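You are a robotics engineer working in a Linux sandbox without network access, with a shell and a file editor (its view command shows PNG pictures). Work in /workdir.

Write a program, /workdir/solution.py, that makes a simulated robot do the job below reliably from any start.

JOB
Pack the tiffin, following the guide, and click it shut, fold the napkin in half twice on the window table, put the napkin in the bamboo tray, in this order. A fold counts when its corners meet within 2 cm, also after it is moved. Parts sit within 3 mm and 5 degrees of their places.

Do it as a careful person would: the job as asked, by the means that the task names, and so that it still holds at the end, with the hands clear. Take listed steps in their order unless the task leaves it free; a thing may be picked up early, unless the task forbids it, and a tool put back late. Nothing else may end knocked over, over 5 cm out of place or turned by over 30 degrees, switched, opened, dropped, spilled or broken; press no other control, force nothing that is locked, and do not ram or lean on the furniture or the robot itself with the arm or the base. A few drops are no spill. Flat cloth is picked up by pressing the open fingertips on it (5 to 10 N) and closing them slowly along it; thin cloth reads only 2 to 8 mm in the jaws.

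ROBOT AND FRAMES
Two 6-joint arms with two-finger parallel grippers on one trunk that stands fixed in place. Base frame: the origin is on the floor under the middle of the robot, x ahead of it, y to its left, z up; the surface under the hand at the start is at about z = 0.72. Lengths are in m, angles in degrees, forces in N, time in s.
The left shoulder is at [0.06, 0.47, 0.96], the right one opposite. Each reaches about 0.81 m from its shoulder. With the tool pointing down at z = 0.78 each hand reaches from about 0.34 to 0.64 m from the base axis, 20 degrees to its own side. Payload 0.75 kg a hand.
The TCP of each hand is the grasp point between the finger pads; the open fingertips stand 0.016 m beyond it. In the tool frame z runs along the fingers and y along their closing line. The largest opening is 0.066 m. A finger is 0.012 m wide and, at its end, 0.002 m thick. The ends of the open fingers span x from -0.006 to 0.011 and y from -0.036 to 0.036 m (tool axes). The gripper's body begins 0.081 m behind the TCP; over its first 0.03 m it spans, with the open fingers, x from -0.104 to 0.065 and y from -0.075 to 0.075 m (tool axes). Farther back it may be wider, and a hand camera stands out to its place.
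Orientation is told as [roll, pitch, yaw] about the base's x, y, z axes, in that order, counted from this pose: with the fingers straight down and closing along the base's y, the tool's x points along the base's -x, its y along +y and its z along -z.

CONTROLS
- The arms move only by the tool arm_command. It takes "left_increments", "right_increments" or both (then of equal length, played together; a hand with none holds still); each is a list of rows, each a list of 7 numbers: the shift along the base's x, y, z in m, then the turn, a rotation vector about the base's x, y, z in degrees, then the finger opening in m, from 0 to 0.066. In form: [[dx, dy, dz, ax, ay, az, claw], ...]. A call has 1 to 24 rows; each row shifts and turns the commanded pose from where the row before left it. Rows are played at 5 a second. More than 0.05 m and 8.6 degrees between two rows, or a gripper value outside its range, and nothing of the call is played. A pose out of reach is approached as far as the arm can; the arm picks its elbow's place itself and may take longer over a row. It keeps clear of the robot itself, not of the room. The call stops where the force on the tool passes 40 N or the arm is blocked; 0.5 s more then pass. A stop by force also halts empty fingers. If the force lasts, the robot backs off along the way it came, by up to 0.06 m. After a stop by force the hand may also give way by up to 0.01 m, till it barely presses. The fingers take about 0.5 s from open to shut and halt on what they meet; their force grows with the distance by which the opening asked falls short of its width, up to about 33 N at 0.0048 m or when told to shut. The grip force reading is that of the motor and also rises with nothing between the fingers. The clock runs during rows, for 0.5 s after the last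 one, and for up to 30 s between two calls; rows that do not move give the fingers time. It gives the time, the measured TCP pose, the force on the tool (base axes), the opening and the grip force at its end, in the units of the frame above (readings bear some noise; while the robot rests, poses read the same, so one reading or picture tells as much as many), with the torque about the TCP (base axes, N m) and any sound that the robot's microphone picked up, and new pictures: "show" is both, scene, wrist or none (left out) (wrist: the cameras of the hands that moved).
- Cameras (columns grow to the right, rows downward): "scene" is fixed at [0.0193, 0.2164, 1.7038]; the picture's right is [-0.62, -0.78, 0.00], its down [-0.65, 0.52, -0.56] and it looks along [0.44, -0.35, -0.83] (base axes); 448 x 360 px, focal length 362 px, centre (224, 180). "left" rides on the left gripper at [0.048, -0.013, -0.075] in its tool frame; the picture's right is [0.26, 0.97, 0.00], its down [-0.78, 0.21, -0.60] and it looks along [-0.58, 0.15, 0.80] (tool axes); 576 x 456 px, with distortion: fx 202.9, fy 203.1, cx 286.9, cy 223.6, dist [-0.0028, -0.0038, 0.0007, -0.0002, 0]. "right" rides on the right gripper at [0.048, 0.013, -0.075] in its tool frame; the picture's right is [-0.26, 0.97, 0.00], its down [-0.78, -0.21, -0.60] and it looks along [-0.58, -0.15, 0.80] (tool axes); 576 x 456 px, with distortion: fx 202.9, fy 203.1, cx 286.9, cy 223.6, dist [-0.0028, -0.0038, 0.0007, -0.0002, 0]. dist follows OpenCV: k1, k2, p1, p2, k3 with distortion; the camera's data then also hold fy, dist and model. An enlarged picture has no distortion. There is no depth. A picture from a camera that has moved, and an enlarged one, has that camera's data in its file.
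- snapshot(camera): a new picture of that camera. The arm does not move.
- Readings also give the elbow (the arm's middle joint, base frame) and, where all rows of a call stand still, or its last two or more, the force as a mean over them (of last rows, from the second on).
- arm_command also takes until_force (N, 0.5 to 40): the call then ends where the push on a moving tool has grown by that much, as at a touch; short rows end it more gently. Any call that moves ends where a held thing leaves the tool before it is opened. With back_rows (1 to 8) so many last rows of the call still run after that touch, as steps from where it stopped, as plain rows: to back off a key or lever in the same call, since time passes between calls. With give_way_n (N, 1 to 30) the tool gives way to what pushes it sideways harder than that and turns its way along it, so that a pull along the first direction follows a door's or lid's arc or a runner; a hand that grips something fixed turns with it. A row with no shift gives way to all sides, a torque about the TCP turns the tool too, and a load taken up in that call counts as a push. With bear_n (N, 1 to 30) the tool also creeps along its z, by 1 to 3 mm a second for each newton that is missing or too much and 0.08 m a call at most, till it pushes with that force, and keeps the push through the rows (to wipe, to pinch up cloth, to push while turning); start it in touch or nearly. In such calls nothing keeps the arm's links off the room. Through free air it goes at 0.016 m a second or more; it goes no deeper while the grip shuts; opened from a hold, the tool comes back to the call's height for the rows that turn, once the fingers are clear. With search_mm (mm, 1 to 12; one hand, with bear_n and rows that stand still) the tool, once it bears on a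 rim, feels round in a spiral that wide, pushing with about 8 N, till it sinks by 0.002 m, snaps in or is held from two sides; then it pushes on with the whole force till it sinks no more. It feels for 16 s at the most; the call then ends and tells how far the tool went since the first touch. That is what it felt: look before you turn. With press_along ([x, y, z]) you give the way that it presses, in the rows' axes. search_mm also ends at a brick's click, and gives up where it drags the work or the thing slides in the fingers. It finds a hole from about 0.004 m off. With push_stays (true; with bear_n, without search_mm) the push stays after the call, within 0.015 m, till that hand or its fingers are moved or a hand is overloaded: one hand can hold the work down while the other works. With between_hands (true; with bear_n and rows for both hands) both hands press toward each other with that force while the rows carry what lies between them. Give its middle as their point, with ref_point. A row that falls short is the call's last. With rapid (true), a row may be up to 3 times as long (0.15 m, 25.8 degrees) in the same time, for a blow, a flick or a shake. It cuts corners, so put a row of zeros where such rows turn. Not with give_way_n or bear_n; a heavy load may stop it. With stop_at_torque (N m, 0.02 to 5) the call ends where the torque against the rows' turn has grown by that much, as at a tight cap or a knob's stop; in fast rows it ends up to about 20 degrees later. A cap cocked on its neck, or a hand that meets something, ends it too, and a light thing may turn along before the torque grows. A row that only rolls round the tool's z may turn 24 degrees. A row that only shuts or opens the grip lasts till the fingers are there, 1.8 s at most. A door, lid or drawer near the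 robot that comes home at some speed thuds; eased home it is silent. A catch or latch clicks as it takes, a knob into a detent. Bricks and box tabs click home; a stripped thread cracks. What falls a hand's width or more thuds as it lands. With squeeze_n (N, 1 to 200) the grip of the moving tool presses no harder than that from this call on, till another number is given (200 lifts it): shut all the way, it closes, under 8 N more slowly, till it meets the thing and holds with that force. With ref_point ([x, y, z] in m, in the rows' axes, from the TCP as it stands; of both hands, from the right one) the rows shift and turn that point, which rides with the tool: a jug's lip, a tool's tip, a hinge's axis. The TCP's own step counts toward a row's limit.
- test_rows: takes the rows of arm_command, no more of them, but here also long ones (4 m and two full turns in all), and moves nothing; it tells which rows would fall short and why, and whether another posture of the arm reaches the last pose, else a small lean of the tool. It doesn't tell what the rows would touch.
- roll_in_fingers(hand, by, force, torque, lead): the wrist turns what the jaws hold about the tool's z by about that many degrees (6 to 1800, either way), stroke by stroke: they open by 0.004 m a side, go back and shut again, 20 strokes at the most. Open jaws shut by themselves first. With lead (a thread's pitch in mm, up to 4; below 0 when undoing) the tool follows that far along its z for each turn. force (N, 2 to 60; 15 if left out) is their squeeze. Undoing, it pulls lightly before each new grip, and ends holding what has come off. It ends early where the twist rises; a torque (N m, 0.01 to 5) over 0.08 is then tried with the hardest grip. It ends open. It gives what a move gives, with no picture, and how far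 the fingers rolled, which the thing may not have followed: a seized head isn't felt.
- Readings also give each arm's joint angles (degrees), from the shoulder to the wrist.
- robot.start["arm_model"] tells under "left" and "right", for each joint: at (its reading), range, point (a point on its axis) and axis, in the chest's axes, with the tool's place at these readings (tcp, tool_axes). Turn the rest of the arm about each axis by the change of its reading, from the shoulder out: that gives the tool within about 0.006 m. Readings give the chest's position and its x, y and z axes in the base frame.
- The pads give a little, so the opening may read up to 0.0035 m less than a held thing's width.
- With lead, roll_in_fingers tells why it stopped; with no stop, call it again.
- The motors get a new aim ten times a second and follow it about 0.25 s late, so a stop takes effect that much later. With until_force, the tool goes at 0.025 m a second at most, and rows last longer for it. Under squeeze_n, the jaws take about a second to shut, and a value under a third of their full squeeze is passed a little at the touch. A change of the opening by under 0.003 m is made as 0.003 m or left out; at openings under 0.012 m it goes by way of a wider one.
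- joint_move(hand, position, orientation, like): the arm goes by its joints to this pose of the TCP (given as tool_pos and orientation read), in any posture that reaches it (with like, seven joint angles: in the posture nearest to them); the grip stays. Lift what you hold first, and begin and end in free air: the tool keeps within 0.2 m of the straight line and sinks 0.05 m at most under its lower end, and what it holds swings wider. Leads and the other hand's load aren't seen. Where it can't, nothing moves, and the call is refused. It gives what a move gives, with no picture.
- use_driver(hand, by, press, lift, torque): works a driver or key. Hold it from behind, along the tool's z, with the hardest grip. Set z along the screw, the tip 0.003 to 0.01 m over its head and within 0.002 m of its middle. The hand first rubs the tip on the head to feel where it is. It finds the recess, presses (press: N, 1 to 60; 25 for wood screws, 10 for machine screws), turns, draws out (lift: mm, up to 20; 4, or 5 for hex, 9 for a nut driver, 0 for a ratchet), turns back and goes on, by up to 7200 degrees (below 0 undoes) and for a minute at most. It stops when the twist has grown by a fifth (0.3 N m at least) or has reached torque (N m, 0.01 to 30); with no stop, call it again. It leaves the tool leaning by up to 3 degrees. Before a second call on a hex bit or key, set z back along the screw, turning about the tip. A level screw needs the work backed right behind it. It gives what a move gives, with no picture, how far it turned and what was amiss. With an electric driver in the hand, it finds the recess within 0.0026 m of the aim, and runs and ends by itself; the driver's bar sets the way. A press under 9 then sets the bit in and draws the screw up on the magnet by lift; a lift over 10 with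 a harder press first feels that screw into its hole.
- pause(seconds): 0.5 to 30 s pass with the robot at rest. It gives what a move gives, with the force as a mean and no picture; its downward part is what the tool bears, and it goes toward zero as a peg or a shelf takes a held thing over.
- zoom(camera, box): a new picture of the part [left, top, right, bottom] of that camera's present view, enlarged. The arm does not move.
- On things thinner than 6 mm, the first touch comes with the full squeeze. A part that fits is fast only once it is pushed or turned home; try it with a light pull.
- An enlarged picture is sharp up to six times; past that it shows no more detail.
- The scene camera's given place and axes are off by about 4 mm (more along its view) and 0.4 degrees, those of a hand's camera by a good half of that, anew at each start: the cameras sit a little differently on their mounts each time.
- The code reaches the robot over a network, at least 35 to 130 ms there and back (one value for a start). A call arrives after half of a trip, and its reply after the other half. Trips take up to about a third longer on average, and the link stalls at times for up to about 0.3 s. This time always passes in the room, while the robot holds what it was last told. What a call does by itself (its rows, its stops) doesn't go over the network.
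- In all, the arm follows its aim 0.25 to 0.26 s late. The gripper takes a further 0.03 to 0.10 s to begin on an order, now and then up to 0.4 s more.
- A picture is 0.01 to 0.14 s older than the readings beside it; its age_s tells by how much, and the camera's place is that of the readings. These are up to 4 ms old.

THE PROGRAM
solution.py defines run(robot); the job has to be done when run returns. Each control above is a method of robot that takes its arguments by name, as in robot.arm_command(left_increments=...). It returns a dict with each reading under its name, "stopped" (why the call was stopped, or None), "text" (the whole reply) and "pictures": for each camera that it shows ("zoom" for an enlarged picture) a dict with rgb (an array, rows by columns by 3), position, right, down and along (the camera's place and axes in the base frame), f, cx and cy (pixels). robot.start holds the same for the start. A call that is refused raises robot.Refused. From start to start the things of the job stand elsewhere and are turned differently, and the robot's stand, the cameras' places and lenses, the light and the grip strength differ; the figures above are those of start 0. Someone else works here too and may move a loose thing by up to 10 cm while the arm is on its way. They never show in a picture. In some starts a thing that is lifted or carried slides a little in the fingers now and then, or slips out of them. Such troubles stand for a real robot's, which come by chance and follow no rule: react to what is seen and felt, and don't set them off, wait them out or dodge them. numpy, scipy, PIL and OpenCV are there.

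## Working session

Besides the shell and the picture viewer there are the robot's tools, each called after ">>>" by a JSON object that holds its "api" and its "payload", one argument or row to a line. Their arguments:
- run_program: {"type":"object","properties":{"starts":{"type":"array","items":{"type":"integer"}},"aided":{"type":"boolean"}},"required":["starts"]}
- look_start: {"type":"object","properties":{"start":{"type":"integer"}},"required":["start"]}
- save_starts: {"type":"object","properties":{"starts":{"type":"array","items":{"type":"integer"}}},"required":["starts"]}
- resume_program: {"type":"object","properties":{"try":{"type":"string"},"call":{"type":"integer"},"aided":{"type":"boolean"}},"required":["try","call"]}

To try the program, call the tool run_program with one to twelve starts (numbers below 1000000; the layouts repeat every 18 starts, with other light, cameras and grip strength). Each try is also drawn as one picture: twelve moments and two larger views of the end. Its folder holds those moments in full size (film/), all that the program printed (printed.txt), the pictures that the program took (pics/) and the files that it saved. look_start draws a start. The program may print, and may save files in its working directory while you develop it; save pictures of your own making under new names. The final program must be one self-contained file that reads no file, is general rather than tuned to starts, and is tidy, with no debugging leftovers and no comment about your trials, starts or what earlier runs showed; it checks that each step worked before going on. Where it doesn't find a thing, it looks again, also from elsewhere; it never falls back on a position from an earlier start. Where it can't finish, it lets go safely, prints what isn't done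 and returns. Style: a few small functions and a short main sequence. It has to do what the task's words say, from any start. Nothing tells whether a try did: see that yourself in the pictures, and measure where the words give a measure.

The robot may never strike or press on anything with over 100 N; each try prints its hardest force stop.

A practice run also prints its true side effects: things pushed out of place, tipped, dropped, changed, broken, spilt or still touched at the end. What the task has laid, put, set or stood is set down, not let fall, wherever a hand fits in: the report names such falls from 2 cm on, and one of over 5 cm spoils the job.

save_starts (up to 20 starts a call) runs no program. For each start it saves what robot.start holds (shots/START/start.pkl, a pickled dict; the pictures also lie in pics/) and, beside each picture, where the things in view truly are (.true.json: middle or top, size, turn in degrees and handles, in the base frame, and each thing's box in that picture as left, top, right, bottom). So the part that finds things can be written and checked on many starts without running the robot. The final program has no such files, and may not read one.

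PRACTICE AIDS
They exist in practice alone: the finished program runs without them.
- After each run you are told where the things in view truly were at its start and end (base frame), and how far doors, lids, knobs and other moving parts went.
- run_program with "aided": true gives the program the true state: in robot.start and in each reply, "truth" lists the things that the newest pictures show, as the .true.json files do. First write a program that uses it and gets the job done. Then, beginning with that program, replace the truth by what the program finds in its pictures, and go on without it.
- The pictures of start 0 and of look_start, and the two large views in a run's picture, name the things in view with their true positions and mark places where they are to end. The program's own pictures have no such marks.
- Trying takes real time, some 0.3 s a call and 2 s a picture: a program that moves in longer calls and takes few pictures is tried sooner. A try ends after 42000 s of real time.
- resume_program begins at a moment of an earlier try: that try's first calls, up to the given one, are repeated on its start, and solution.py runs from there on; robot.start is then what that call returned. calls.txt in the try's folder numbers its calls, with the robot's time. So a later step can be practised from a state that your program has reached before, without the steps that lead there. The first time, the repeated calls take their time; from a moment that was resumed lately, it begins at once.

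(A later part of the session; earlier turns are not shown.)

View /workdir/v/a.png

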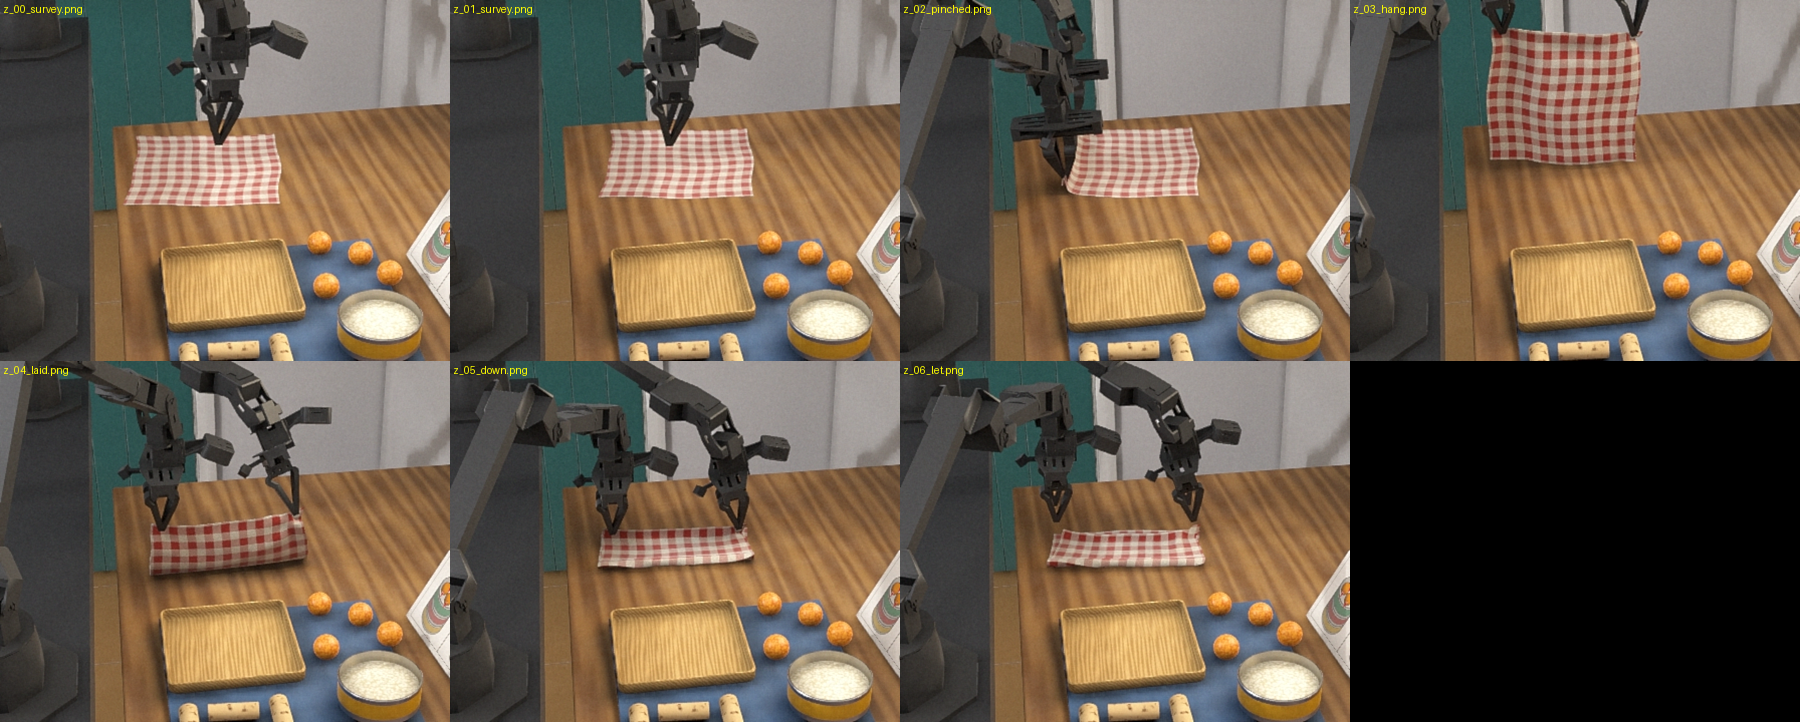

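```bash
cd /workdir && mkdir -p old && cp src/70_napkin.py old/70_napkin_A.py
python3 - <<'E'
s=open('src/70_napkin.py').read()
head=s[:s.index('def squeeze(')]
body='''def squeeze(hands, ahead, opening, force, tilts=(0.0, 0.0)):
    """Press the fingertips down and, still pressing, take them slowly to an opening.

    They close along `ahead`; the finger that lies that way is kept lower by the two tilts, first and last.
    """
    press, axis = dict(bear_n=force, press_along=[0, 0, -1]), np.cross(UP, ahead)
    for _ in range(4):
        play({arm: [[0] * 6 + [arm.opening]] * 8 for arm in hands}, **press)
        print("   pressed", [(arm.tip.round(4), np.degrees(-arm.rot[:, 2] @ ahead).round(1)) for arm in hands])
        rows = {}
        for arm in hands:
            widths = np.r_[arm.opening, np.linspace(arm.opening, opening, 11)]
            angles = np.r_[0, np.interp(np.linspace(0, 1, 11) ** 2, (0, 1), tilts) + arm.rot[:, 2] @ ahead]
            places = [-turn(a * axis) @ arm.rot @ TIP for a in angles]
            rows[arm] = np.c_[np.diff(places, axis=0), np.outer(np.degrees(np.diff(angles)), axis), widths[1:]].tolist()
            rows[arm] += [[0] * 6 + [opening]] * 3
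        stopped = play(rows, **press)["stopped"]
        for arm in hands:
            arm.opening = arm.width if stopped and arm.width > 0.008 else opening
        if not stopped:
            break
    print("   shut", [(arm.tip.round(4), np.degrees(-arm.rot[:, 2] @ ahead).round(1), arm.width) for arm in hands])


def edge_middle(arm, guess, inward):
    """The middle of a whole side of the napkin, between the two corners that this hand sees."""
    along, cloth = np.cross(UP, inward), Cloth([look(arm)], guess, 0.2)
    corners = [cloth.corner(guess + sign * along * NAPKIN / 2, inward, -sign * along) for sign in (1, -1)]
    print("corners", arm.side, guess.round(3), corners)
    if any(corner is None for corner in corners):
        raise Trouble("a corner of the napkin is not in sight")
    return cloth.edge(np.mean(corners, 0), inward)


def fold(left, right, box, pose, opening, inset, crease, angle):
    """Pinch both ends of the middle line, let the halves hang together, and draw them out flat.

    pose(arm, tip, angle) is a hand's pose while the jaws close along that bearing. The fold's crease
    ends with its middle at `crease`, the napkin trailing behind it against the bearing `angle`.
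    """
    (middle, sides, first), signs = box, {left: 1, right: -1}
    across = heading(first + np.pi / 2)
    guesses = {arm: middle + sign * sides[1] / 2 * across for arm, sign in signs.items()}
    left.opening = right.opening = opening
    for height in (0.2, 0.1):
        settle({arm: pose(arm, guesses[arm] + height * UP, first) for arm in signs}, height / 8)
    spots = {arm: edge_middle(arm, guesses[arm], -sign * across) - sign * inset * across for arm, sign in signs.items()}
    print("spots", list(spots.values()))
    for height in (0.035, 0.014):
        settle({arm: pose(arm, spots[arm] + height * UP, first) for arm in signs}, height / 8)
    DEBUG("above")
    squeeze(signs, heading(first), 0.0, 9)
    settle({arm: (arm.pos + 0.02 * UP, arm.rot) for arm in signs}, 0.006)
    DEBUG("pinched")
    span, hanging = gap(left.tip, right.tip) - 0.003, (NAPKIN - opening) / 2
    start, ahead = at(left.tip + right.tip, 2 * TABLE_Z) / 2, heading(angle)
    last = first + wrap(angle - first, np.pi)

    def poses(middle, angle):
        return {arm: pose(arm, middle + sign * span / 2 * heading(angle + np.pi / 2), angle) for arm, sign in signs.items()}

    def carry(places, step=0.02):
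        ways = [poses(*place) for place in places]
        sweep({arm: [way[arm] for way in ways] for arm in signs}, step)

    top, end = start + (hanging + 0.03) * UP, crease - 0.016 * ahead
    begin = end - (hanging + 0.05) * ahead + (hanging + 0.03) * UP
    carry([(start + 0.06 * UP, first)] + [(top + (begin - top) * k, first + (last - first) * k) for k in np.linspace(0, 1, 6)])
    DEBUG("hang")
    carry([(end - back * ahead + height * UP, last) for back, height in ((hanging + 0.015, hanging - 0.005), (0.03, 0.022))], 0.012)
    DEBUG("laid")
    settle(poses(end + 0.014 * UP, last), 0.004)
    DEBUG("down")
    let_go(signs, ahead)


def let_go(hands, ahead):
    """Open the fingers and draw them off the way that lays the pinched cloth flat."""
    for arm in hands:
        arm.opening = 0.02
    play({arm: [[0] * 6 + [w] for w in (0.005, 0.01, 0.015, 0.02)] for arm in hands})
    DEBUG("opened")
    sweep({arm: [(arm.pos + 0.012 * UP, arm.rot), (arm.pos + 0.03 * ahead + 0.016 * UP, arm.rot), (arm.pos + 0.03 * ahead + 0.08 * UP, arm.rot)] for arm in hands}, 0.01)
    DEBUG("left")


def first_fold(left, right, box, table_edge):
    def pose(arm, tip, angle):
        return arm.reaching(tip, angle + np.pi / 2, angle + np.pi / 2 if tip[2] < TABLE_Z + 0.04 else None)

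    fold(left, right, box, pose, 0.034, 0.014, at((max(0.39, table_edge + 0.14), 0.10), TABLE_Z), np.radians(105))


def second_fold(left, right, box, table_edge):
    def pose(arm, tip, angle):
        quarter = np.pi / 2 if arm is left else -np.pi / 2
        return arm.reaching(tip, angle + quarter, angle - quarter, 0.26)

    fold(left, right, box, pose, OPEN, 0.02, at((0.45, -0.01), TABLE_Z), 0.0)
'''
open('src/70_napkin.py','w').write(head+body)
a=open('src/20_arm.py').read()
a=a.replace("q = self.posture(pos, rot, margin=0.06)","q = self.posture(pos, rot, margin=0.12)")
open('src/20_arm.py','w').write(a)
E
cat > t8.py <<'E'
def napkin_steps(d,steps):
    L,R=d.L,d.R; edge=d.board[0]-.22; d.n=0
    def dbg(tag):
        r=d.scene(P(.4,.02,.76),.24); cv2.imwrite('z_%02d_%s.png'%(d.n,tag.split()[0]),r['pictures']['zoom']['rgb'][...,::-1]); d.n+=1; shot(d,tag[:7],False)
    globals()['DEBUG']=dbg
    box=survey(L,R,edge)
    if 1 in steps:
        goal=P(max(.39,edge+.17),.07,TABLE_Z)
        if gap(box[0]+.115*heading(box[2]-np.pi/2),R.shoulder)>.58:
            slide_napkin(L,box[0],goal-box[0]); box=survey(L,R,edge)
        first_fold(L,R,box,edge); box=survey(L,R,edge); print('CALL fold1 done',R.reply['t'])
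    if 2 in steps: second_fold(L,R,box,edge); box=survey(L,R,edge); print('CALL fold2 done',R.reply['t'])
def run(robot):
    d=Dev(robot); L,R=d.L,d.R; hook(d)
    try:
        L.move(P(.3,.2,.95)); d.calib(); R.move(P(.3,-.45,.95),hand_pose(0)); calibL(d)
        napkin_steps(d,[1,2])
    finally: d.save()
E
cat t_common.py t8.py > t.py; ./build.sh t.py; cat dry.py
```

```text
"""kinematic dry run: python3 dry.py start [state.pkl]  (runs solution.py against a perfect arm, blank pictures)"""
import sys,pickle,copy,numpy as np,runpy,os,json
from scipy.spatial.transform import Rotation as Rot
G=runpy.run_path('solution.py'); Arm=G['Arm']
class Robot:
    Refused=Exception
    def __init__(s,start,state=None):
        s.start=pickle.load(open(f'/workdir/shots/{start%18}/start.pkl','rb')); s.t=0; s.calls=0
        s.start['truth']=json.load(open(f'/workdir/shots/{start%18}/pics/000_scene.true.json'))['things']
        if state:
            st=pickle.load(open(state,'rb')); s.start['arm_model']=st['model']; s.start.pop('truth')
        s.A={k:Arm(s,k) for k in('left','right')}
        if state:
            for e in st['log']: s.A[e['side']].q=e['q']
        s.cmd={k:a.forward(a.q)[:2] for k,a in s.A.items()}; s.w={k:.066 for k in s.A}; s.start.update(s.reply())
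    def reply(s):
        r=dict(stopped=None,text='',t=s.t,pictures=dict(s.start['pictures']))
        for k,a in s.A.items():
            p,R,_=a.forward(a.q); q=np.zeros(7); q[a.JOINTS]=np.degrees(a.q)
            r.update({k+'_tool_pos':p,k+'_orientation':Rot.from_matrix(R@G['DOWN_POSE']).as_euler('xyz',degrees=True),k+'_joint angles':q,k+'_width':max(s.w[k],.002),k+'_ft_force':[0,0,0],k+'_ft_torque':[0,0,0],k+'_grip_force':0})
        return r
    def arm_command(s,**o):
        s.calls+=1; n=0
        for k,a in s.A.items():
            rows=o.get(k+'_increments',[]); assert len(rows)<=24; n=max(n,len(rows))
            for row in rows:
                assert np.linalg.norm(row[:3])<=.05 and np.linalg.norm(row[3:6])<=8.6 and 0<=row[6]<=.066,row
                p,R=s.cmd[k]; s.cmd[k]=(p+row[:3],Rot.from_rotvec(row[3:6],degrees=True).as_matrix()@R); s.w[k]=row[6]
                q=a.inverse(*s.cmd[k],a.q)
                if q is not None: a.q=a.q+np.sign(q-a.q)*np.maximum(np.abs(q-a.q)-a.FRICTION,0)
        s.t+=n*.2+.6; return s.reply()
    def snapshot(s,camera): return s.reply()
    def zoom(s,camera,box): return s.reply()
r=Robot(int(sys.argv[1]),sys.argv[2] if len(sys.argv)>2 else None); os.makedirs('/tmp/dry',exist_ok=True); os.chdir('/tmp/dry')
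G['run'](r); print('dry ok',r.t,r.calls)
```

```bash
cd /workdir && cat > tdry.py <<'E'
def run(robot):
    d=Dev(robot); L,R=d.L,d.R
    def dbg(tag): print(tag,[(a.tip.round(3),np.degrees(np.arccos(-a.rot[2,2])).round(),np.degrees(a.q[1:3]).round()) for a in (L,R)])
    globals()['DEBUG']=dbg; globals()['edge_middle']=lambda arm,guess,inward: guess
    real=print; globals()['print']=lambda *a: None if a[0].strip() in('pressed','shut','spots') else real(*a)
    for edge,yaw in((.21,-.3),(.265,.3)):
        settle({L: L.reaching(at((0.30, 0.50), 0.92), 0.0), R: R.reaching(at((0.36, -0.28), 0.97), 0.0)}, 0.05)
        first_fold(L,R,(P(max(.39,edge+.17),.07,.72),np.array([.26,.26]),yaw),edge)
        settle({L: L.reaching(at((0.30, 0.50), 0.92), 0.0), R: R.reaching(at((0.36, -0.28), 0.97), 0.0)}, 0.05)
        second_fold(L,R,(P(max(.39,edge+.14),.10,.72)-.065*heading(D(105)),np.array([.26,.13]),D(15)),edge)
E
cat t_common.py tdry.py > t.py; ./build.sh t.py; python3 dry.py 0 2>&1 | sed 's/array//g;s/np.float64//g'; cat t_common.py t8.py > t.py; ./build.sh t.py
```

```text
above [(([0.424, 0.181, 0.734]), (0.0), ([40., 91.])), (([ 0.356, -0.041,  0.734]), (0.0), ([50., 71.]))]
pinched [(([0.424, 0.181, 0.754]), (0.0), ([38., 91.])), (([ 0.356, -0.041,  0.754]), (0.0), ([48., 71.]))]
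hang [(([ 0.547, -0.043,  0.863]), (34.0), ([59., 35.])), (([ 0.326, -0.103,  0.863]), (0.0), ([26., 89.]))]
laid [(([0.512, 0.085, 0.742]), (7.0), ([63., 44.])), (([0.291, 0.026, 0.742]), (0.0), ([54., 61.]))]
down [(([0.505, 0.114, 0.734]), (0.0), ([61., 50.])), (([0.284, 0.055, 0.734]), (0.0), ([61., 49.]))]
opened [(([0.505, 0.114, 0.734]), (0.0), ([61., 50.])), (([0.284, 0.055, 0.734]), (0.0), ([61., 49.]))]
Traceback (most recent call last):
  File "/workdir/dry.py", line 35, in <module>
    G['run'](r); print('dry ok',r.t,r.calls)
    ~~~~~~~~^^^
  File "solution.py", line 828, in run
    first_fold(L,R,(P(max(.39,edge+.17),.07,.72),np.([.26,.26]),yaw),edge)
    ~~~~~~~~~~^^^^^^^^^^^^^^^^^^^^^^^^^^^^^^^^^^^^^^^^^^^^^^^^^^^^^^^^^^^^^^^^^
  File "solution.py", line 745, in first_fold
    fold(left, right, box, pose, 0.034, 0.014, at((max(0.39, table_edge + 0.14), 0.10), TABLE_Z), np.radians(105))
    ~~~~^^^^^^^^^^^^^^^^^^^^^^^^^^^^^^^^^^^^^^^^^^^^^^^^^^^^^^^^^^^^^^^^^^^^^^^^^^^^^^^^^^^^^^^^^^^^^^^^^^^^^^^^^^
  File "solution.py", line 728, in fold
    let_go(signs, ahead)
    ~~~~~~^^^^^^^^^^^^^^
  File "solution.py", line 737, in let_go
    sweep({arm: [(arm.pos + 0.012 * UP, arm.rot), (arm.pos + 0.03 * ahead + 0.016 * UP, arm.rot), (arm.pos + 0.03 * ahead + 0.08 * UP, arm.rot)] for arm in hands}, 0.01)
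    ~~~~~^^^^^^^^^^^^^^^^^^^^^^^^^^^^^^^^^^^^^^^^^^^^^^^^^^^^^^^^^^^^^^^^^^^^^^^^^^^^^^^^^^^^^^^^^^^^^^^^^^^^^^^^^^^^^^^^^^^^^^^^^^^^^^^^^^^^^^^^^^^^^^^^^^^^^^^^^^^^^^^^
  File "solution.py", line 245, in sweep
    return follow(poses)
  File "solution.py", line 228, in follow
    raise Trouble(f"the {arm.side} arm cannot reach {np.round(way[-1][0], 3)}")
<run_path>.Trouble: the right arm cannot reach [0.28  0.085 0.83 ]
```

```bash
cd /workdir && python3 - <<'E'
s=open('src/70_napkin.py').read()
s=s.replace("    let_go(signs, ahead)\n","    let_go(signs, ahead, lambda arm, tip: pose(arm, tip, last))\n")
s=s.replace("def let_go(hands, ahead):","def let_go(hands, ahead, pose):")
s=s.replace("sweep({arm: [(arm.pos + 0.012 * UP, arm.rot), (arm.pos + 0.03 * ahead + 0.016 * UP, arm.rot), (arm.pos + 0.03 * ahead + 0.08 * UP, arm.rot)] for arm in hands}, 0.01)",
"sweep({arm: [pose(arm, arm.tip + along * ahead + height * UP) for along, height in ((0.025, 0.008), (0.025, 0.08))] for arm in hands}, 0.01)")
s=s.replace("table_edge + 0.14), 0.10)","table_edge + 0.14), 0.09)")
open('src/70_napkin.py','w').write(s)
E
cat t_common.py tdry.py > t.py; ./build.sh t.py; python3 dry.py 0 2>&1 | sed 's/array//g;s/np.float64//g'; cat t_common.py t8.py > t.py; ./build.sh t.py
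```

```text
above [(([0.424, 0.181, 0.734]), (0.0), ([40., 91.])), (([ 0.356, -0.041,  0.734]), (0.0), ([50., 71.]))]
pinched [(([0.424, 0.181, 0.754]), (0.0), ([38., 91.])), (([ 0.356, -0.041,  0.754]), (0.0), ([48., 71.]))]
hang [(([ 0.547, -0.053,  0.863]), (37.0), ([59., 35.])), (([ 0.326, -0.113,  0.863]), (0.0), ([24., 91.]))]
laid [(([0.512, 0.075, 0.742]), (11.0), ([63., 45.])), (([0.291, 0.016, 0.742]), (0.0), ([52., 65.]))]
down [(([0.505, 0.104, 0.734]), (0.0), ([63., 46.])), (([0.284, 0.045, 0.734]), (0.0), ([59., 54.]))]
opened [(([0.505, 0.104, 0.734]), (0.0), ([63., 46.])), (([0.284, 0.045, 0.734]), (0.0), ([59., 54.]))]
left [(([0.498, 0.128, 0.814]), (0.0), ([50., 55.])), (([0.277, 0.069, 0.814]), (0.0), ([58., 39.]))]
above [(([0.395, 0.081, 0.734]), (15.0), ([41., 92.])), (([ 0.418, -0.006,  0.734]), (15.0), ([57., 60.]))]
pinched [(([0.395, 0.081, 0.754]), (15.0), ([39., 92.])), (([ 0.418, -0.006,  0.754]), (15.0), ([55., 60.]))]
hang [(([0.287, 0.034, 0.847]), (15.0), ([25., 95.])), (([ 0.287, -0.054,  0.847]), (15.0), ([ 22., 100.]))]
laid [(([0.404, 0.034, 0.742]), (15.0), ([48., 76.])), (([ 0.404, -0.054,  0.742]), (15.0), ([45., 81.]))]
down [(([0.434, 0.034, 0.734]), (15.0), ([52., 69.])), (([ 0.434, -0.054,  0.734]), (15.0), ([50., 74.]))]
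opened [(([0.434, 0.034, 0.734]), (15.0), ([52., 69.])), (([ 0.434, -0.054,  0.734]), (15.0), ([50., 74.]))]
left [(([0.459, 0.034, 0.814]), (15.0), ([48., 60.])), (([ 0.459, -0.054,  0.814]), (15.0), ([45., 66.]))]
above [(([0.401, 0.181, 0.734]), (0.0), ([38., 97.])), (([ 0.469, -0.041,  0.734]), (9.0), ([63., 46.]))]
pinched [(([0.401, 0.181, 0.754]), (0.0), ([35., 97.])), (([ 0.469, -0.041,  0.754]), (9.0), ([61., 46.]))]
hang [(([ 0.341, -0.113,  0.863]), (18.0), ([54., 39.])), (([ 0.562, -0.053,  0.863]), (18.0), ([56., 37.]))]
Traceback (most recent call last):
  File "/workdir/dry.py", line 35, in <module>
    G['run'](r); print('dry ok',r.t,r.calls)
    ~~~~~~~~^^^
  File "solution.py", line 828, in run
    first_fold(L,R,(P(max(.39,edge+.17),.07,.72),np.([.26,.26]),yaw),edge)
    ~~~~~~~~~~^^^^^^^^^^^^^^^^^^^^^^^^^^^^^^^^^^^^^^^^^^^^^^^^^^^^^^^^^^^^^^^^^
  File "solution.py", line 745, in first_fold
    fold(left, right, box, pose, 0.034, 0.014, at((max(0.39, table_edge + 0.14), 0.09), TABLE_Z), np.radians(105))
    ~~~~^^^^^^^^^^^^^^^^^^^^^^^^^^^^^^^^^^^^^^^^^^^^^^^^^^^^^^^^^^^^^^^^^^^^^^^^^^^^^^^^^^^^^^^^^^^^^^^^^^^^^^^^^^
  File "solution.py", line 724, in fold
    carry([(end - back * ahead + height * UP, last) for back, height in ((hanging + 0.015, hanging - 0.005), (0.03, 0.022))], 0.012)
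    ~~~~~^^^^^^^^^^^^^^^^^^^^^^^^^^^^^^^^^^^^^^^^^^^^^^^^^^^^^^^^^^^^^^^^^^^^^^^^^^^^^^^^^^^^^^^^^^^^^^^^^^^^^^^^^^^^^^^^^^^^^^^^^^^
  File "solution.py", line 718, in carry
    sweep({arm: [way[arm] for way in ways] for arm in signs}, step)
    ~~~~~^^^^^^^^^^^^^^^^^^^^^^^^^^^^^^^^^^^^^^^^^^^^^^^^^^^^^^^^^^
  File "solution.py", line 245, in sweep
    return follow(poses)
  File "solution.py", line 228, in follow
    raise Trouble(f"the {arm.side} arm cannot reach {np.round(way[-1][0], 3)}")
<run_path>.Trouble: the right arm cannot reach [0.538 0.078 0.754]
```

```bash
cd /workdir && sed -i 's/last = first + wrap(angle - first, np.pi)/last = wrap(angle, np.pi)/' src/70_napkin.py && cat t_common.py tdry.py > t.py; ./build.sh t.py; python3 dry.py 0 2>&1 | sed 's/array//g;s/np.float64//g' | tail -13; cat t_common.py t8.py > t.py; ./build.sh t.py
```

```text
hang [(([ 0.562, -0.053,  0.863]), (39.0), ([61., 33.])), (([ 0.341, -0.113,  0.863]), (0.0), ([26., 89.]))]
laid [(([0.528, 0.075, 0.742]), (18.0), ([63., 46.])), (([0.306, 0.016, 0.742]), (0.0), ([54., 62.]))]
down [(([0.52 , 0.104, 0.734]), (5.0), ([63., 45.])), (([0.298, 0.045, 0.734]), (0.0), ([60., 51.]))]
opened [(([0.52 , 0.104, 0.734]), (5.0), ([63., 45.])), (([0.298, 0.045, 0.734]), (0.0), ([60., 51.]))]
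left [(([0.513, 0.128, 0.814]), (0.0), ([53., 48.])), (([0.292, 0.069, 0.814]), (0.0), ([60., 35.]))]
above [(([0.41 , 0.081, 0.734]), (15.0), ([43., 89.])), (([ 0.433, -0.006,  0.734]), (15.0), ([59., 55.]))]
pinched [(([0.41 , 0.081, 0.754]), (15.0), ([40., 89.])), (([ 0.433, -0.006,  0.754]), (15.0), ([57., 55.]))]
hang [(([0.287, 0.034, 0.847]), (15.0), ([25., 95.])), (([ 0.287, -0.054,  0.847]), (15.0), ([ 22., 100.]))]
laid [(([0.404, 0.034, 0.742]), (15.0), ([48., 76.])), (([ 0.404, -0.054,  0.742]), (15.0), ([45., 81.]))]
down [(([0.434, 0.034, 0.734]), (15.0), ([52., 69.])), (([ 0.434, -0.054,  0.734]), (15.0), ([50., 74.]))]
opened [(([0.434, 0.034, 0.734]), (15.0), ([52., 69.])), (([ 0.434, -0.054,  0.734]), (15.0), ([50., 74.]))]
left [(([0.459, 0.034, 0.814]), (15.0), ([48., 60.])), (([ 0.459, -0.054,  0.814]), (15.0), ([45., 66.]))]
dry ok 138.40000000000006 55
```

>>> {"api": "run_program", "payload": {
  "starts": [5,14,3,10],
  "aided": true
}}

```text
start 5: the program ran to its end; ended at 145 s after 96 calls; force stops 0; side effects: none; picture: runs/029_start5/film.png
truly, at the start (base frame, m): yellow rice tin middle [0.549, -0.444, 0.752], turned -105.0 degrees; roti roll middle [0.294, -0.465, 0.739], turned 0.0 degrees; roti roll middle [0.353, -0.445, 0.739], turned -95.0 degrees; roti roll middle [0.414, -0.465, 0.739], turned 0.0 degrees; laddoo sweet middle [0.514, -0.217, 0.747], turned 164.0 degrees; laddoo sweet middle [0.501, -0.33, 0.747], turned -90.0 degrees; laddoo sweet middle [0.569, -0.255, 0.747], turned -90.0 degrees; laddoo sweet middle [0.599, -0.312, 0.747], turned -76.0 degrees; red tiffin tin middle [0.335, -0.602, 0.752], turned -90.0 degrees; green tiffin tin middle [0.42, -0.728, 0.755], turned -90.0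 degrees; tiffin lid middle [0.52, -0.615, 0.744], turned -90.0 degrees; napkin middle [0.371, 0.098, 0.72], its own corners [[0.254, 0.249, 0.721], [0.221, -0.009, 0.721], [0.481, -0.046, 0.721], [0.514, 0.212, 0.722]], 100% lying open; window table top [0.605, -0.45, 0.72], turned -90.0 degrees; tray top [0.367, -0.292, 0.733], turned -90.0 degrees; bamboo tray middle [0.367, -0.292, 0.739], turned -90.0 degrees; blue board middle [0.435, -0.49, 0.724], turned -90.0 degrees
truly, at the end (base frame, m): yellow rice tin middle [0.549, -0.444, 0.752], turned -105.0 degrees; roti roll middle [0.294, -0.465, 0.739], turned 0.0 degrees; roti roll middle [0.353, -0.445, 0.739], turned -95.0 degrees; roti roll middle [0.414, -0.465, 0.739], turned 0.0 degrees; laddoo sweet middle [0.514, -0.217, 0.747], turned 164.0 degrees; laddoo sweet middle [0.501, -0.33, 0.747], turned -90.0 degrees; laddoo sweet middle [0.569, -0.255, 0.747], turned -90.0 degrees; laddoo sweet middle [0.599, -0.312, 0.747], turned -76.0 degrees; red tiffin tin middle [0.335, -0.602, 0.752], turned -90.0 degrees; green tiffin tin middle [0.42, -0.728, 0.755], turned -90.0 degrees; tiffin lid middle [0.52, -0.615, 0.744], turned -90.0 degrees; napkin middle [0.414, -0.002, 0.731], its own corners [[0.354, -0.04, 0.721], [0.327, -0.029, 0.721], [0.335, -0.052, 0.721], [0.359, -0.027, 0.726]], 27% lying open; window table top [0.605, -0.45, 0.72], turned -90.0 degrees; tray top [0.367, -0.292, 0.733], turned -90.0 degrees; bamboo tray middle [0.367, -0.292, 0.739], turned -90.0 degrees; blue board middle [0.435, -0.49, 0.724], turned -90.0 degrees
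 722], [293, -51, 721], [294, -67, 721], [545, 0, 722]] 0.747 0.52
     L [505. 105. 732.] 0.0016 R [283.  45. 735.] 0.0018 
   nap opened [[546, 11, 722], [293, -51, 721], [294, -67, 721], [545, 0, 722]] 0.746 0.53
     L [505. 104. 733.] 0.0202 R [284.  45. 735.] 0.0203 
   nap left [[546, 11, 722], [293, -51, 721], [297, -67, 721], [546, 7, 722]] 0.738 0.55
     L [501. 132. 804.] 0.0202 R [276.  70. 807.] 0.0203 
   nap survey  [[546, 11, 722], [293, -51, 721], [297, -67, 721], [546, 7, 722]] 0.738 0.55
     L [306. 498. 938.] 0.0202 R [ 361. -272.  987.] 0.0203 
CALL fold1 done 94.8
   nap  [[546, 11, 722], [293, -51, 721], [297, -67, 721], [546, 7, 722]] 0.738 0.55
corners left [0.387 0.109 0.72 ] [array([0.511, 0.132, 0.72 ]), array([0.258, 0.067, 0.72 ])]
   nap  [[546, 11, 722], [293, -51, 721], [297, -67, 721], [546, 7, 722]] 0.738 0.55
corners right [ 0.432 -0.046  0.72 ] [array([ 0.305, -0.066,  0.72 ]), array([0.552, 0.005, 0.72 ])]
spots [array([0.39 , 0.081, 0.72 ]), array([ 0.425, -0.019,  0.72 ])]
   nap above [[546, 11, 722], [293, -51, 721], [297, -67, 721], [546, 7, 722]] 0.734 0.55
     L [388.  82. 732.] 0.0659 R [426. -19. 734.] 0.0658 
   pressed [(array([0.395, 0.076, 0.724]), np.float64(-0.6)), (array([ 0.428, -0.015,  0.723]), np.float64(-0.8))]
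   shut [(array([0.401, 0.072, 0.724]), np.float64(-0.8), 0.0061), (array([ 0.431, -0.01 ,  0.722]), np.float64(-1.1), 0.0019)]
   nap pinched [[527, 19, 722], [301, -27, 721], [342, -59, 721], [523, 12, 723]] 0.77 0.4
     L [400.  73. 743.] 0.0026 R [434. -11. 743.] 0.0018 
   nap hang [[301, -47, 726], [270, -34, 725], [281, -73, 755], [296, -72, 758]] 0.879 0.12
     L [285.  33. 847.] 0.0026 R [290. -51. 856.] 0.0018 
   nap laid [[334, -52, 721], [303, -42, 727], [299, -59, 721], [332, -42, 724]] 0.772 0.25
     L [404.  35. 744.] 0.0026 R [404. -56. 747.] 0.0018 
   nap down [[353, -43, 721], [329, -39, 728], [327, -55, 721], [357, -29, 726]] 0.761 0.25
     L [436.  36. 734.] 0.0026 R [435. -54. 735.] 0.0018 
   nap opened [[353, -43, 721], [330, -39, 722], [326, -60, 721], [357, -29, 726]] 0.763 0.27
     L [437.  36. 734.] 0.0202 R [436. -53. 735.] 0.0202 
   nap left [[354, -40, 721], [327, -29, 721], [335, -52, 721], [359, -27, 726]] 0.755 0.27
     L [464.  37. 807.] 0.0202 R [463. -54. 808.] 0.0202 
   nap survey  [[354, -40, 721], [327, -29, 721], [335, -52, 721], [359, -27, 726]] 0.755 0.27
     L [303. 494. 938.] 0.0202 R [ 366. -273.  986.] 0.0202 
CALL fold2 done 145.1

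start 14: the program ran to its end; ended at 186 s after 107 calls; force stops 0; side effects: none; picture: runs/029_start14/film.png
truly, at the start (base frame, m): yellow rice tin middle [0.58, -0.415, 0.752], turned -90.0 degrees; roti roll middle [0.344, -0.415, 0.739], turned 0.0 degrees; roti roll middle [0.401, -0.389, 0.739], turned -39.0 degrees; roti roll middle [0.464, -0.415, 0.739], turned 0.0 degrees; laddoo sweet middle [0.551, -0.205, 0.747], turned -90.0 degrees; laddoo sweet middle [0.551, -0.28, 0.747], turned -90.0 degrees; laddoo sweet middle [0.622, -0.187, 0.747], turned -172.0 degrees; laddoo sweet middle [0.607, -0.252, 0.747], turned 122.0 degrees; red tiffin tin middle [0.385, -0.552, 0.752], turned -90.0 degrees; green tiffin tin middle [0.47, -0.678, 0.755], turned -90.0 degrees; tiffin lid middle [0.57, -0.565, 0.744], turned -90.0 degrees; napkin middle [0.516, 0.141, 0.72], its own corners [[0.357, 0.246, 0.721], [0.407, -0.009, 0.721], [0.666, 0.039, 0.721], [0.615, 0.294, 0.722]], 100% lying open; tray top [0.417, -0.242, 0.733], turned -90.0 degrees; blue board middle [0.485, -0.44, 0.724], turned -90.0 degrees; bamboo tray middle [0.417, -0.242, 0.739], turned -90.0 degrees
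truly, at the end (base frame, m): yellow rice tin middle [0.58, -0.415, 0.752], turned -90.0 degrees; roti roll middle [0.344, -0.415, 0.739], turned 0.0 degrees; roti roll middle [0.401, -0.389, 0.739], turned -39.0 degrees; roti roll middle [0.464, -0.415, 0.739], turned 0.0 degrees; laddoo sweet middle [0.551, -0.205, 0.747], turned -90.0 degrees; laddoo sweet middle [0.551, -0.28, 0.747], turned -90.0 degrees; laddoo sweet middle [0.622, -0.187, 0.747], turned -172.0 degrees; laddoo sweet middle [0.607, -0.252, 0.747], turned 122.0 degrees; red tiffin tin middle [0.385, -0.552, 0.752], turned -90.0 degrees; green tiffin tin middle [0.47, -0.678, 0.755], turned -90.0 degrees; tiffin lid middle [0.57, -0.565, 0.744], turned -90.0 degrees; napkin middle [0.397, 0.002, 0.729], its own corners [[0.382, -0.034, 0.721], [0.324, -0.035, 0.721], [0.328, -0.056, 0.729], [0.374, -0.061, 0.721]], 25% lying open; tray top [0.417, -0.242, 0.733], turned -90.0 degrees; bamboo tray middle [0.417, -0.242, 0.739], turned -90.0 degrees; blue board middle [0.485, -0.44, 0.724], turned -90.0 degrees
. 104. 734.] 0.0204 R [302.  42. 732.] 0.0204 
   nap left [[568, 15, 722], [316, -51, 721], [309, -63, 721], [562, -5, 723]] 0.745 0.53
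     L [523. 130. 810.] 0.0204 R [292.  70. 807.] 0.0204 
   nap survey  [[568, 15, 722], [316, -51, 721], [309, -63, 721], [562, -5, 723]] 0.745 0.53
     L [305. 496. 942.] 0.0204 R [ 358. -276.  971.] 0.0204 
CALL fold1 done 120.5
   nap  [[568, 15, 722], [316, -51, 721], [309, -63, 721], [562, -5, 723]] 0.745 0.53
corners left [0.407 0.117 0.72 ] [array([0.534, 0.119, 0.72 ]), array([0.274, 0.065, 0.72 ])]
   nap  [[568, 15, 722], [316, -51, 721], [309, -63, 721], [562, -5, 723]] 0.745 0.53
corners right [ 0.427 -0.052  0.72 ] [array([ 0.309, -0.061,  0.72 ]), array([ 0.578, -0.021,  0.72 ])]
spots [array([0.407, 0.067, 0.72 ]), array([ 0.441, -0.022,  0.72 ])]
   nap above [[567, 17, 722], [316, -51, 721], [309, -63, 721], [561, -3, 723]] 0.745 0.53
     L [405.  67. 732.] 0.066 R [441. -22. 731.] 0.066 
   pressed [(array([0.409, 0.063, 0.722]), np.float64(-0.6)), (array([ 0.446, -0.017,  0.729]), np.float64(-1.5))]
  !! t=141.2 ['stopped in row 10 (right hand): the held thing left the tool; the commanded pose is now the measured one']
   pressed [(array([0.415, 0.057, 0.723]), np.float64(-1.1)), (array([ 0.45 , -0.009,  0.728]), np.float64(-1.3))]
   shut [(array([0.416, 0.055, 0.723]), np.float64(-0.1), 0.0092), (array([ 0.451, -0.007,  0.728]), np.float64(-0.4), 0.002)]
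   nap pinched [[553, 27, 722], [348, -48, 721], [362, -68, 721], [541, -6, 722]] 0.76 0.4
     L [416.  55. 741.] 0.0092 R [450.  -8. 745.] 0.002 
   nap hang [[318, -30, 729], [288, -35, 729], [277, -63, 742], [311, -60, 745]] 0.868 0.11
     L [289.  22. 847.] 0.0092 R [299. -48. 852.] 0.002 
   nap laid [[365, -35, 721], [304, -38, 721], [306, -58, 721], [351, -61, 721]] 0.765 0.19
     L [403.  25. 742.] 0.0092 R [396. -41. 749.] 0.002 
   nap down [[382, -35, 721], [326, -37, 721], [328, -57, 734], [374, -61, 721]] 0.766 0.21
     L [433.  23. 735.] 0.0092 R [431. -42. 734.] 0.002 
   nap opened [[382, -34, 721], [324, -36, 721], [326, -55, 731], [374, -61, 721]] 0.755 0.23
     L [435.  23. 734.] 0.02 R [433. -42. 734.] 0.02 
   nap left [[382, -34, 721], [324, -35, 721], [328, -56, 729], [374, -61, 721]] 0.755 0.25
     L [460.  24. 806.] 0.02 R [457. -43. 807.] 0.02 
   nap survey  [[382, -34, 721], [324, -35, 721], [328, -56, 729], [374, -61, 721]] 0.755 0.25
     L [301. 491. 942.] 0.02 R [ 362. -276.  981.] 0.02 
CALL fold2 done 185.2

start 3: the program crashed; ended at 98 s after 66 calls; force stops 0; side effects: none; picture: runs/029_start3/film.png
truly, at the start (base frame, m): yellow rice tin middle [0.53, -0.465, 0.752], turned -90.0 degrees; roti roll middle [0.294, -0.465, 0.739], turned 0.0 degrees; roti roll middle [0.354, -0.465, 0.739], turned 0.0 degrees; roti roll middle [0.426, -0.442, 0.739], turned 148.0 degrees; laddoo sweet middle [0.501, -0.255, 0.747], turned -90.0 degrees; laddoo sweet middle [0.501, -0.33, 0.747], turned -90.0 degrees; laddoo sweet middle [0.593, -0.206, 0.747], turned 36.0 degrees; laddoo sweet middle [0.569, -0.33, 0.747], turned -90.0 degrees; red tiffin tin middle [0.335, -0.602, 0.752], turned -90.0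 degrees; green tiffin tin middle [0.42, -0.728, 0.755], turned -90.0 degrees; tiffin lid middle [0.52, -0.615, 0.744], turned -90.0 degrees; napkin middle [0.433, 0.092, 0.72], its own corners [[0.309, 0.237, 0.721], [0.288, -0.022, 0.721], [0.55, -0.046, 0.721], [0.571, 0.213, 0.722]], 100% lying open; window table top [0.605, -0.45, 0.72], turned -90.0 degrees; tray top [0.367, -0.265, 0.733], turned -88.0 degrees; bamboo tray middle [0.367, -0.265, 0.739], turned -88.0 degrees; blue board middle [0.435, -0.49, 0.724], turned -90.0 degrees
truly, at the end (base frame, m): yellow rice tin middle [0.53, -0.465, 0.752], turned -90.0 degrees; roti roll middle [0.294, -0.465, 0.739], turned 0.0 degrees; roti roll middle [0.354, -0.465, 0.739], turned 0.0 degrees; roti roll middle [0.426, -0.442, 0.739], turned 148.0 degrees; laddoo sweet middle [0.501, -0.255, 0.747], turned -90.0 degrees; laddoo sweet middle [0.501, -0.33, 0.747], turned -90.0 degrees; laddoo sweet middle [0.593, -0.206, 0.747], turned 36.0 degrees; laddoo sweet middle [0.569, -0.33, 0.747], turned -90.0 degrees; red tiffin tin middle [0.335, -0.602, 0.752], turned -90.0 degrees; green tiffin tin middle [0.42, -0.728, 0.755], turned -90.0 degrees; tiffin lid middle [0.52, -0.615, 0.744], turned -90.0 degrees; napkin middle [0.403, 0.029, 0.722], its own corners [[0.545, -0.004, 0.722], [0.29, -0.052, 0.721], [0.294, -0.065, 0.721], [0.545, 0.0, 0.723]], 54% lying open; window table top [0.605, -0.45, 0.72], turned -90.0 degrees; tray top [0.367, -0.265, 0.733], turned -88.0 degrees; bamboo tray middle [0.367, -0.265, 0.739], turned -88.0 degrees; blue board middle [0.435, -0.49, 0.724], turned -90.0 degrees
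.5))]
   shut [(array([0.445, 0.208, 0.72 ]), np.float64(-0.3), 0.0019), (array([ 0.428, -0.021,  0.723]), np.float64(-0.2), 0.0019)]
   nap pinched [[330, 237, 721], [312, -23, 721], [532, -42, 721], [549, 217, 722]] 0.755 0.88
     L [444. 209. 739.] 0.0019 R [429. -19. 744.] 0.0019 
   nap hang [[572, -63, 745], [315, -105, 750], [313, -110, 747], [568, -63, 748]] 0.878 0.14
     L [547. -54. 856.] 0.0019 R [ 331. -109.  868.] 0.0019 
   nap laid [[554, -32, 722], [298, -82, 721], [300, -94, 721], [553, -32, 723]] 0.751 0.5
     L [512.  75. 736.] 0.0015 R [289.  16. 742.] 0.0019 
   nap down [[545, -4, 722], [290, -52, 721], [294, -65, 721], [545, 1, 723]] 0.745 0.51
     L [504. 105. 732.] 0.0015 R [282.  46. 733.] 0.0019 
   nap opened [[545, -4, 722], [290, -52, 721], [294, -65, 721], [545, 0, 723]] 0.746 0.53
     L [505. 105. 733.] 0.0204 R [283.  47. 733.] 0.0204 
   nap left [[545, -4, 722], [290, -52, 721], [294, -65, 721], [545, 0, 723]] 0.734 0.54
     L [501. 131. 809.] 0.0204 R [276.  73. 805.] 0.0204 
   nap survey  [[545, -4, 722], [290, -52, 721], [294, -65, 721], [545, 0, 723]] 0.734 0.54
     L [305. 493. 940.] 0.0204 R [ 362. -274.  987.] 0.0204 
CALL fold1 done 91.1
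   nap  [[545, -4, 722], [290, -52, 721], [294, -65, 721], [545, 0, 723]] 0.734 0.54
corners left [0.383 0.091 0.72 ] [array([0.513, 0.124, 0.72 ]), None]
Traceback (most recent call last):
  File "solution.py", line 837, in run
    napkin_steps(d,[1,2])
    ~~~~~~~~~~~~^^^^^^^^^
  File "solution.py", line 832, in napkin_steps
    if 2 in steps: second_fold(L,R,box,edge); box=survey(L,R,edge); print('CALL fold2 done',R.reply['t'])
                   ~~~~~~~~~~~^^^^^^^^^^^^^^
  File "solution.py", line 753, in second_fold
    fold(left, right, box, pose, OPEN, 0.02, at((0.45, -0.01), TABLE_Z), 0.0)
    ~~~~^^^^^^^^^^^^^^^^^^^^^^^^^^^^^^^^^^^^^^^^^^^^^^^^^^^^^^^^^^^^^^^^^^^^^
  File "solution.py", line 701, in fold
    spots = {arm: edge_middle(arm, guesses[arm], -sign * across) - sign * inset * across for arm, sign in signs.items()}
                  ~~~~~~~~~~~^^^^^^^^^^^^^^^^^^^^^^^^^^^^^^^^^^^
  File "solution.py", line 685, in edge_middle
    raise Trouble("a corner of the napkin is not in sight")
<run_path>.Trouble: a corner of the napkin is not in sight

start 10: the program ran to its end; ended at 167 s after 106 calls; force stops 0; side effects: none; picture: runs/029_start10/film.png
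truly, at the start (base frame, m): yellow rice tin middle [0.535, -0.452, 0.752], turned -88.0 degrees; roti roll middle [0.299, -0.459, 0.739], turned 2.0 degrees; roti roll middle [0.359, -0.457, 0.739], turned 2.0 degrees; roti roll middle [0.406, -0.439, 0.739], turned 9.0 degrees; laddoo sweet middle [0.5, -0.243, 0.747], turned -88.0 degrees; laddoo sweet middle [0.512, -0.302, 0.747], turned 120.0 degrees; laddoo sweet middle [0.584, -0.214, 0.747], turned -130.0 degrees; laddoo sweet middle [0.574, -0.297, 0.747], turned 79.0 degrees; red tiffin tin middle [0.343, -0.595, 0.752], turned -88.0 degrees; green tiffin tin middle [0.432, -0.718, 0.755], turned -88.0 degrees; tiffin lid middle [0.529, -0.603, 0.744], turned -88.0 degrees; napkin middle [0.437, 0.136, 0.72], its own corners [[0.295, 0.264, 0.721], [0.307, 0.004, 0.721], [0.57, 0.013, 0.721], [0.558, 0.272, 0.722]], 100% lying open; window table top [0.605, -0.45, 0.72], turned -90.0 degrees; tray top [0.367, -0.284, 0.733], turned -88.0 degrees; blue board middle [0.44, -0.48, 0.724], turned -88.0 degrees; bamboo tray middle [0.367, -0.284, 0.739], turned -88.0 degrees
truly, at the end (base frame, m): yellow rice tin middle [0.535, -0.452, 0.752], turned -88.0 degrees; roti roll middle [0.299, -0.459, 0.739], turned 2.0 degrees; roti roll middle [0.359, -0.457, 0.739], turned 2.0 degrees; roti roll middle [0.406, -0.439, 0.739], turned 9.0 degrees; laddoo sweet middle [0.5, -0.243, 0.747], turned -88.0 degrees; laddoo sweet middle [0.512, -0.302, 0.747], turned 120.0 degrees; laddoo sweet middle [0.584, -0.214, 0.747], turned -130.0 degrees; laddoo sweet middle [0.574, -0.297, 0.747], turned 79.0 degrees; red tiffin tin middle [0.343, -0.595, 0.752], turned -88.0 degrees; green tiffin tin middle [0.432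, -0.718, 0.755], turned -88.0 degrees; tiffin lid middle [0.529, -0.603, 0.744], turned -88.0 degrees; napkin middle [0.407, 0.007, 0.727], its own corners [[0.353, -0.006, 0.722], [0.323, -0.022, 0.721], [0.355, -0.074, 0.721], [0.353, -0.054, 0.721]], 30% lying open; window table top [0.605, -0.45, 0.72], turned -90.0 degrees; tray top [0.367, -0.284, 0.733], turned -88.0 degrees; bamboo tray middle [0.367, -0.284, 0.739], turned -88.0 degrees; blue board middle [0.44, -0.48, 0.724], turned -88.0 degrees
p down [[555, 27, 722], [307, -52, 721], [309, -70, 721], [555, 11, 721]] 0.744 0.51
     L [499. 105. 732.] 0.0018 R [287.  46. 734.] 0.0015 
   nap opened [[556, 26, 722], [308, -53, 721], [310, -71, 721], [556, 9, 721]] 0.744 0.53
     L [499. 104. 732.] 0.0205 R [287.  46. 732.] 0.02 
   nap left [[556, 33, 722], [310, -53, 721], [311, -68, 721], [556, 17, 721]] 0.744 0.53
     L [494. 133. 803.] 0.0205 R [281.  71. 806.] 0.02 
   nap survey  [[556, 33, 722], [310, -53, 721], [311, -68, 721], [556, 17, 721]] 0.744 0.53
     L [303. 496. 935.] 0.0205 R [ 361. -273.  987.] 0.02 
CALL fold1 done 119.4
   nap  [[556, 33, 722], [310, -53, 721], [311, -68, 721], [556, 17, 721]] 0.744 0.53
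corners left [0.382 0.092 0.72 ] [array([0.507, 0.141, 0.72 ]), array([0.26 , 0.064, 0.72 ])]
   nap  [[556, 33, 722], [310, -53, 721], [311, -68, 721], [556, 17, 721]] 0.744 0.53
corners right [ 0.433 -0.058  0.72 ] [array([ 0.304, -0.068,  0.72 ]), array([0.55 , 0.017, 0.72 ])]
spots [array([0.391, 0.08 , 0.72 ]), array([ 0.424, -0.017,  0.72 ])]
   nap above [[556, 33, 722], [310, -53, 721], [311, -68, 721], [556, 17, 721]] 0.736 0.54
     L [392.  79. 735.] 0.066 R [425. -16. 734.] 0.066 
   pressed [(array([0.394, 0.076, 0.728]), np.float64(-0.3)), (array([ 0.426, -0.012,  0.726]), np.float64(-0.8))]
   shut [(array([0.397, 0.074, 0.728]), np.float64(-0.1), 0.0057), (array([ 0.429, -0.008,  0.725]), np.float64(-0.6), 0.0022)]
   nap pinched [[548, 52, 722], [313, -38, 721], [368, -70, 721], [532, 11, 721]] 0.763 0.45
     L [396.  75. 745.] 0.0022 R [430. -11. 743.] 0.002 
   nap hang [[345, 1, 721], [284, -39, 721], [278, -94, 776], [304, -66, 745]] 0.873 0.14
     L [288.  33. 847.] 0.0022 R [289. -56. 853.] 0.002 
   nap laid [[348, -7, 720], [288, -34, 721], [326, -88, 721], [331, -66, 721]] 0.765 0.27
     L [404.  37. 744.] 0.0022 R [402. -56. 746.] 0.002 
   nap down [[355, -9, 723], [319, -32, 721], [354, -86, 721], [354, -55, 721]] 0.755 0.28
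     L [435.  35. 735.] 0.0022 R [435. -55. 735.] 0.0022 
   nap opened [[355, -8, 722], [317, -32, 721], [352, -84, 721], [352, -54, 721]] 0.757 0.28
     L [436.  36. 734.] 0.0196 R [436. -55. 734.] 0.02 
   nap left [[353, -6, 722], [323, -22, 721], [355, -74, 721], [353, -54, 721]] 0.751 0.3
     L [462.  37. 805.] 0.0196 R [462. -57. 808.] 0.02 
   nap survey  [[353, -6, 722], [323, -22, 721], [355, -74, 721], [353, -54, 721]] 0.751 0.3
     L [303. 494. 938.] 0.0196 R [ 364. -278.  980.] 0.02 
CALL fold2 done 167.1
```

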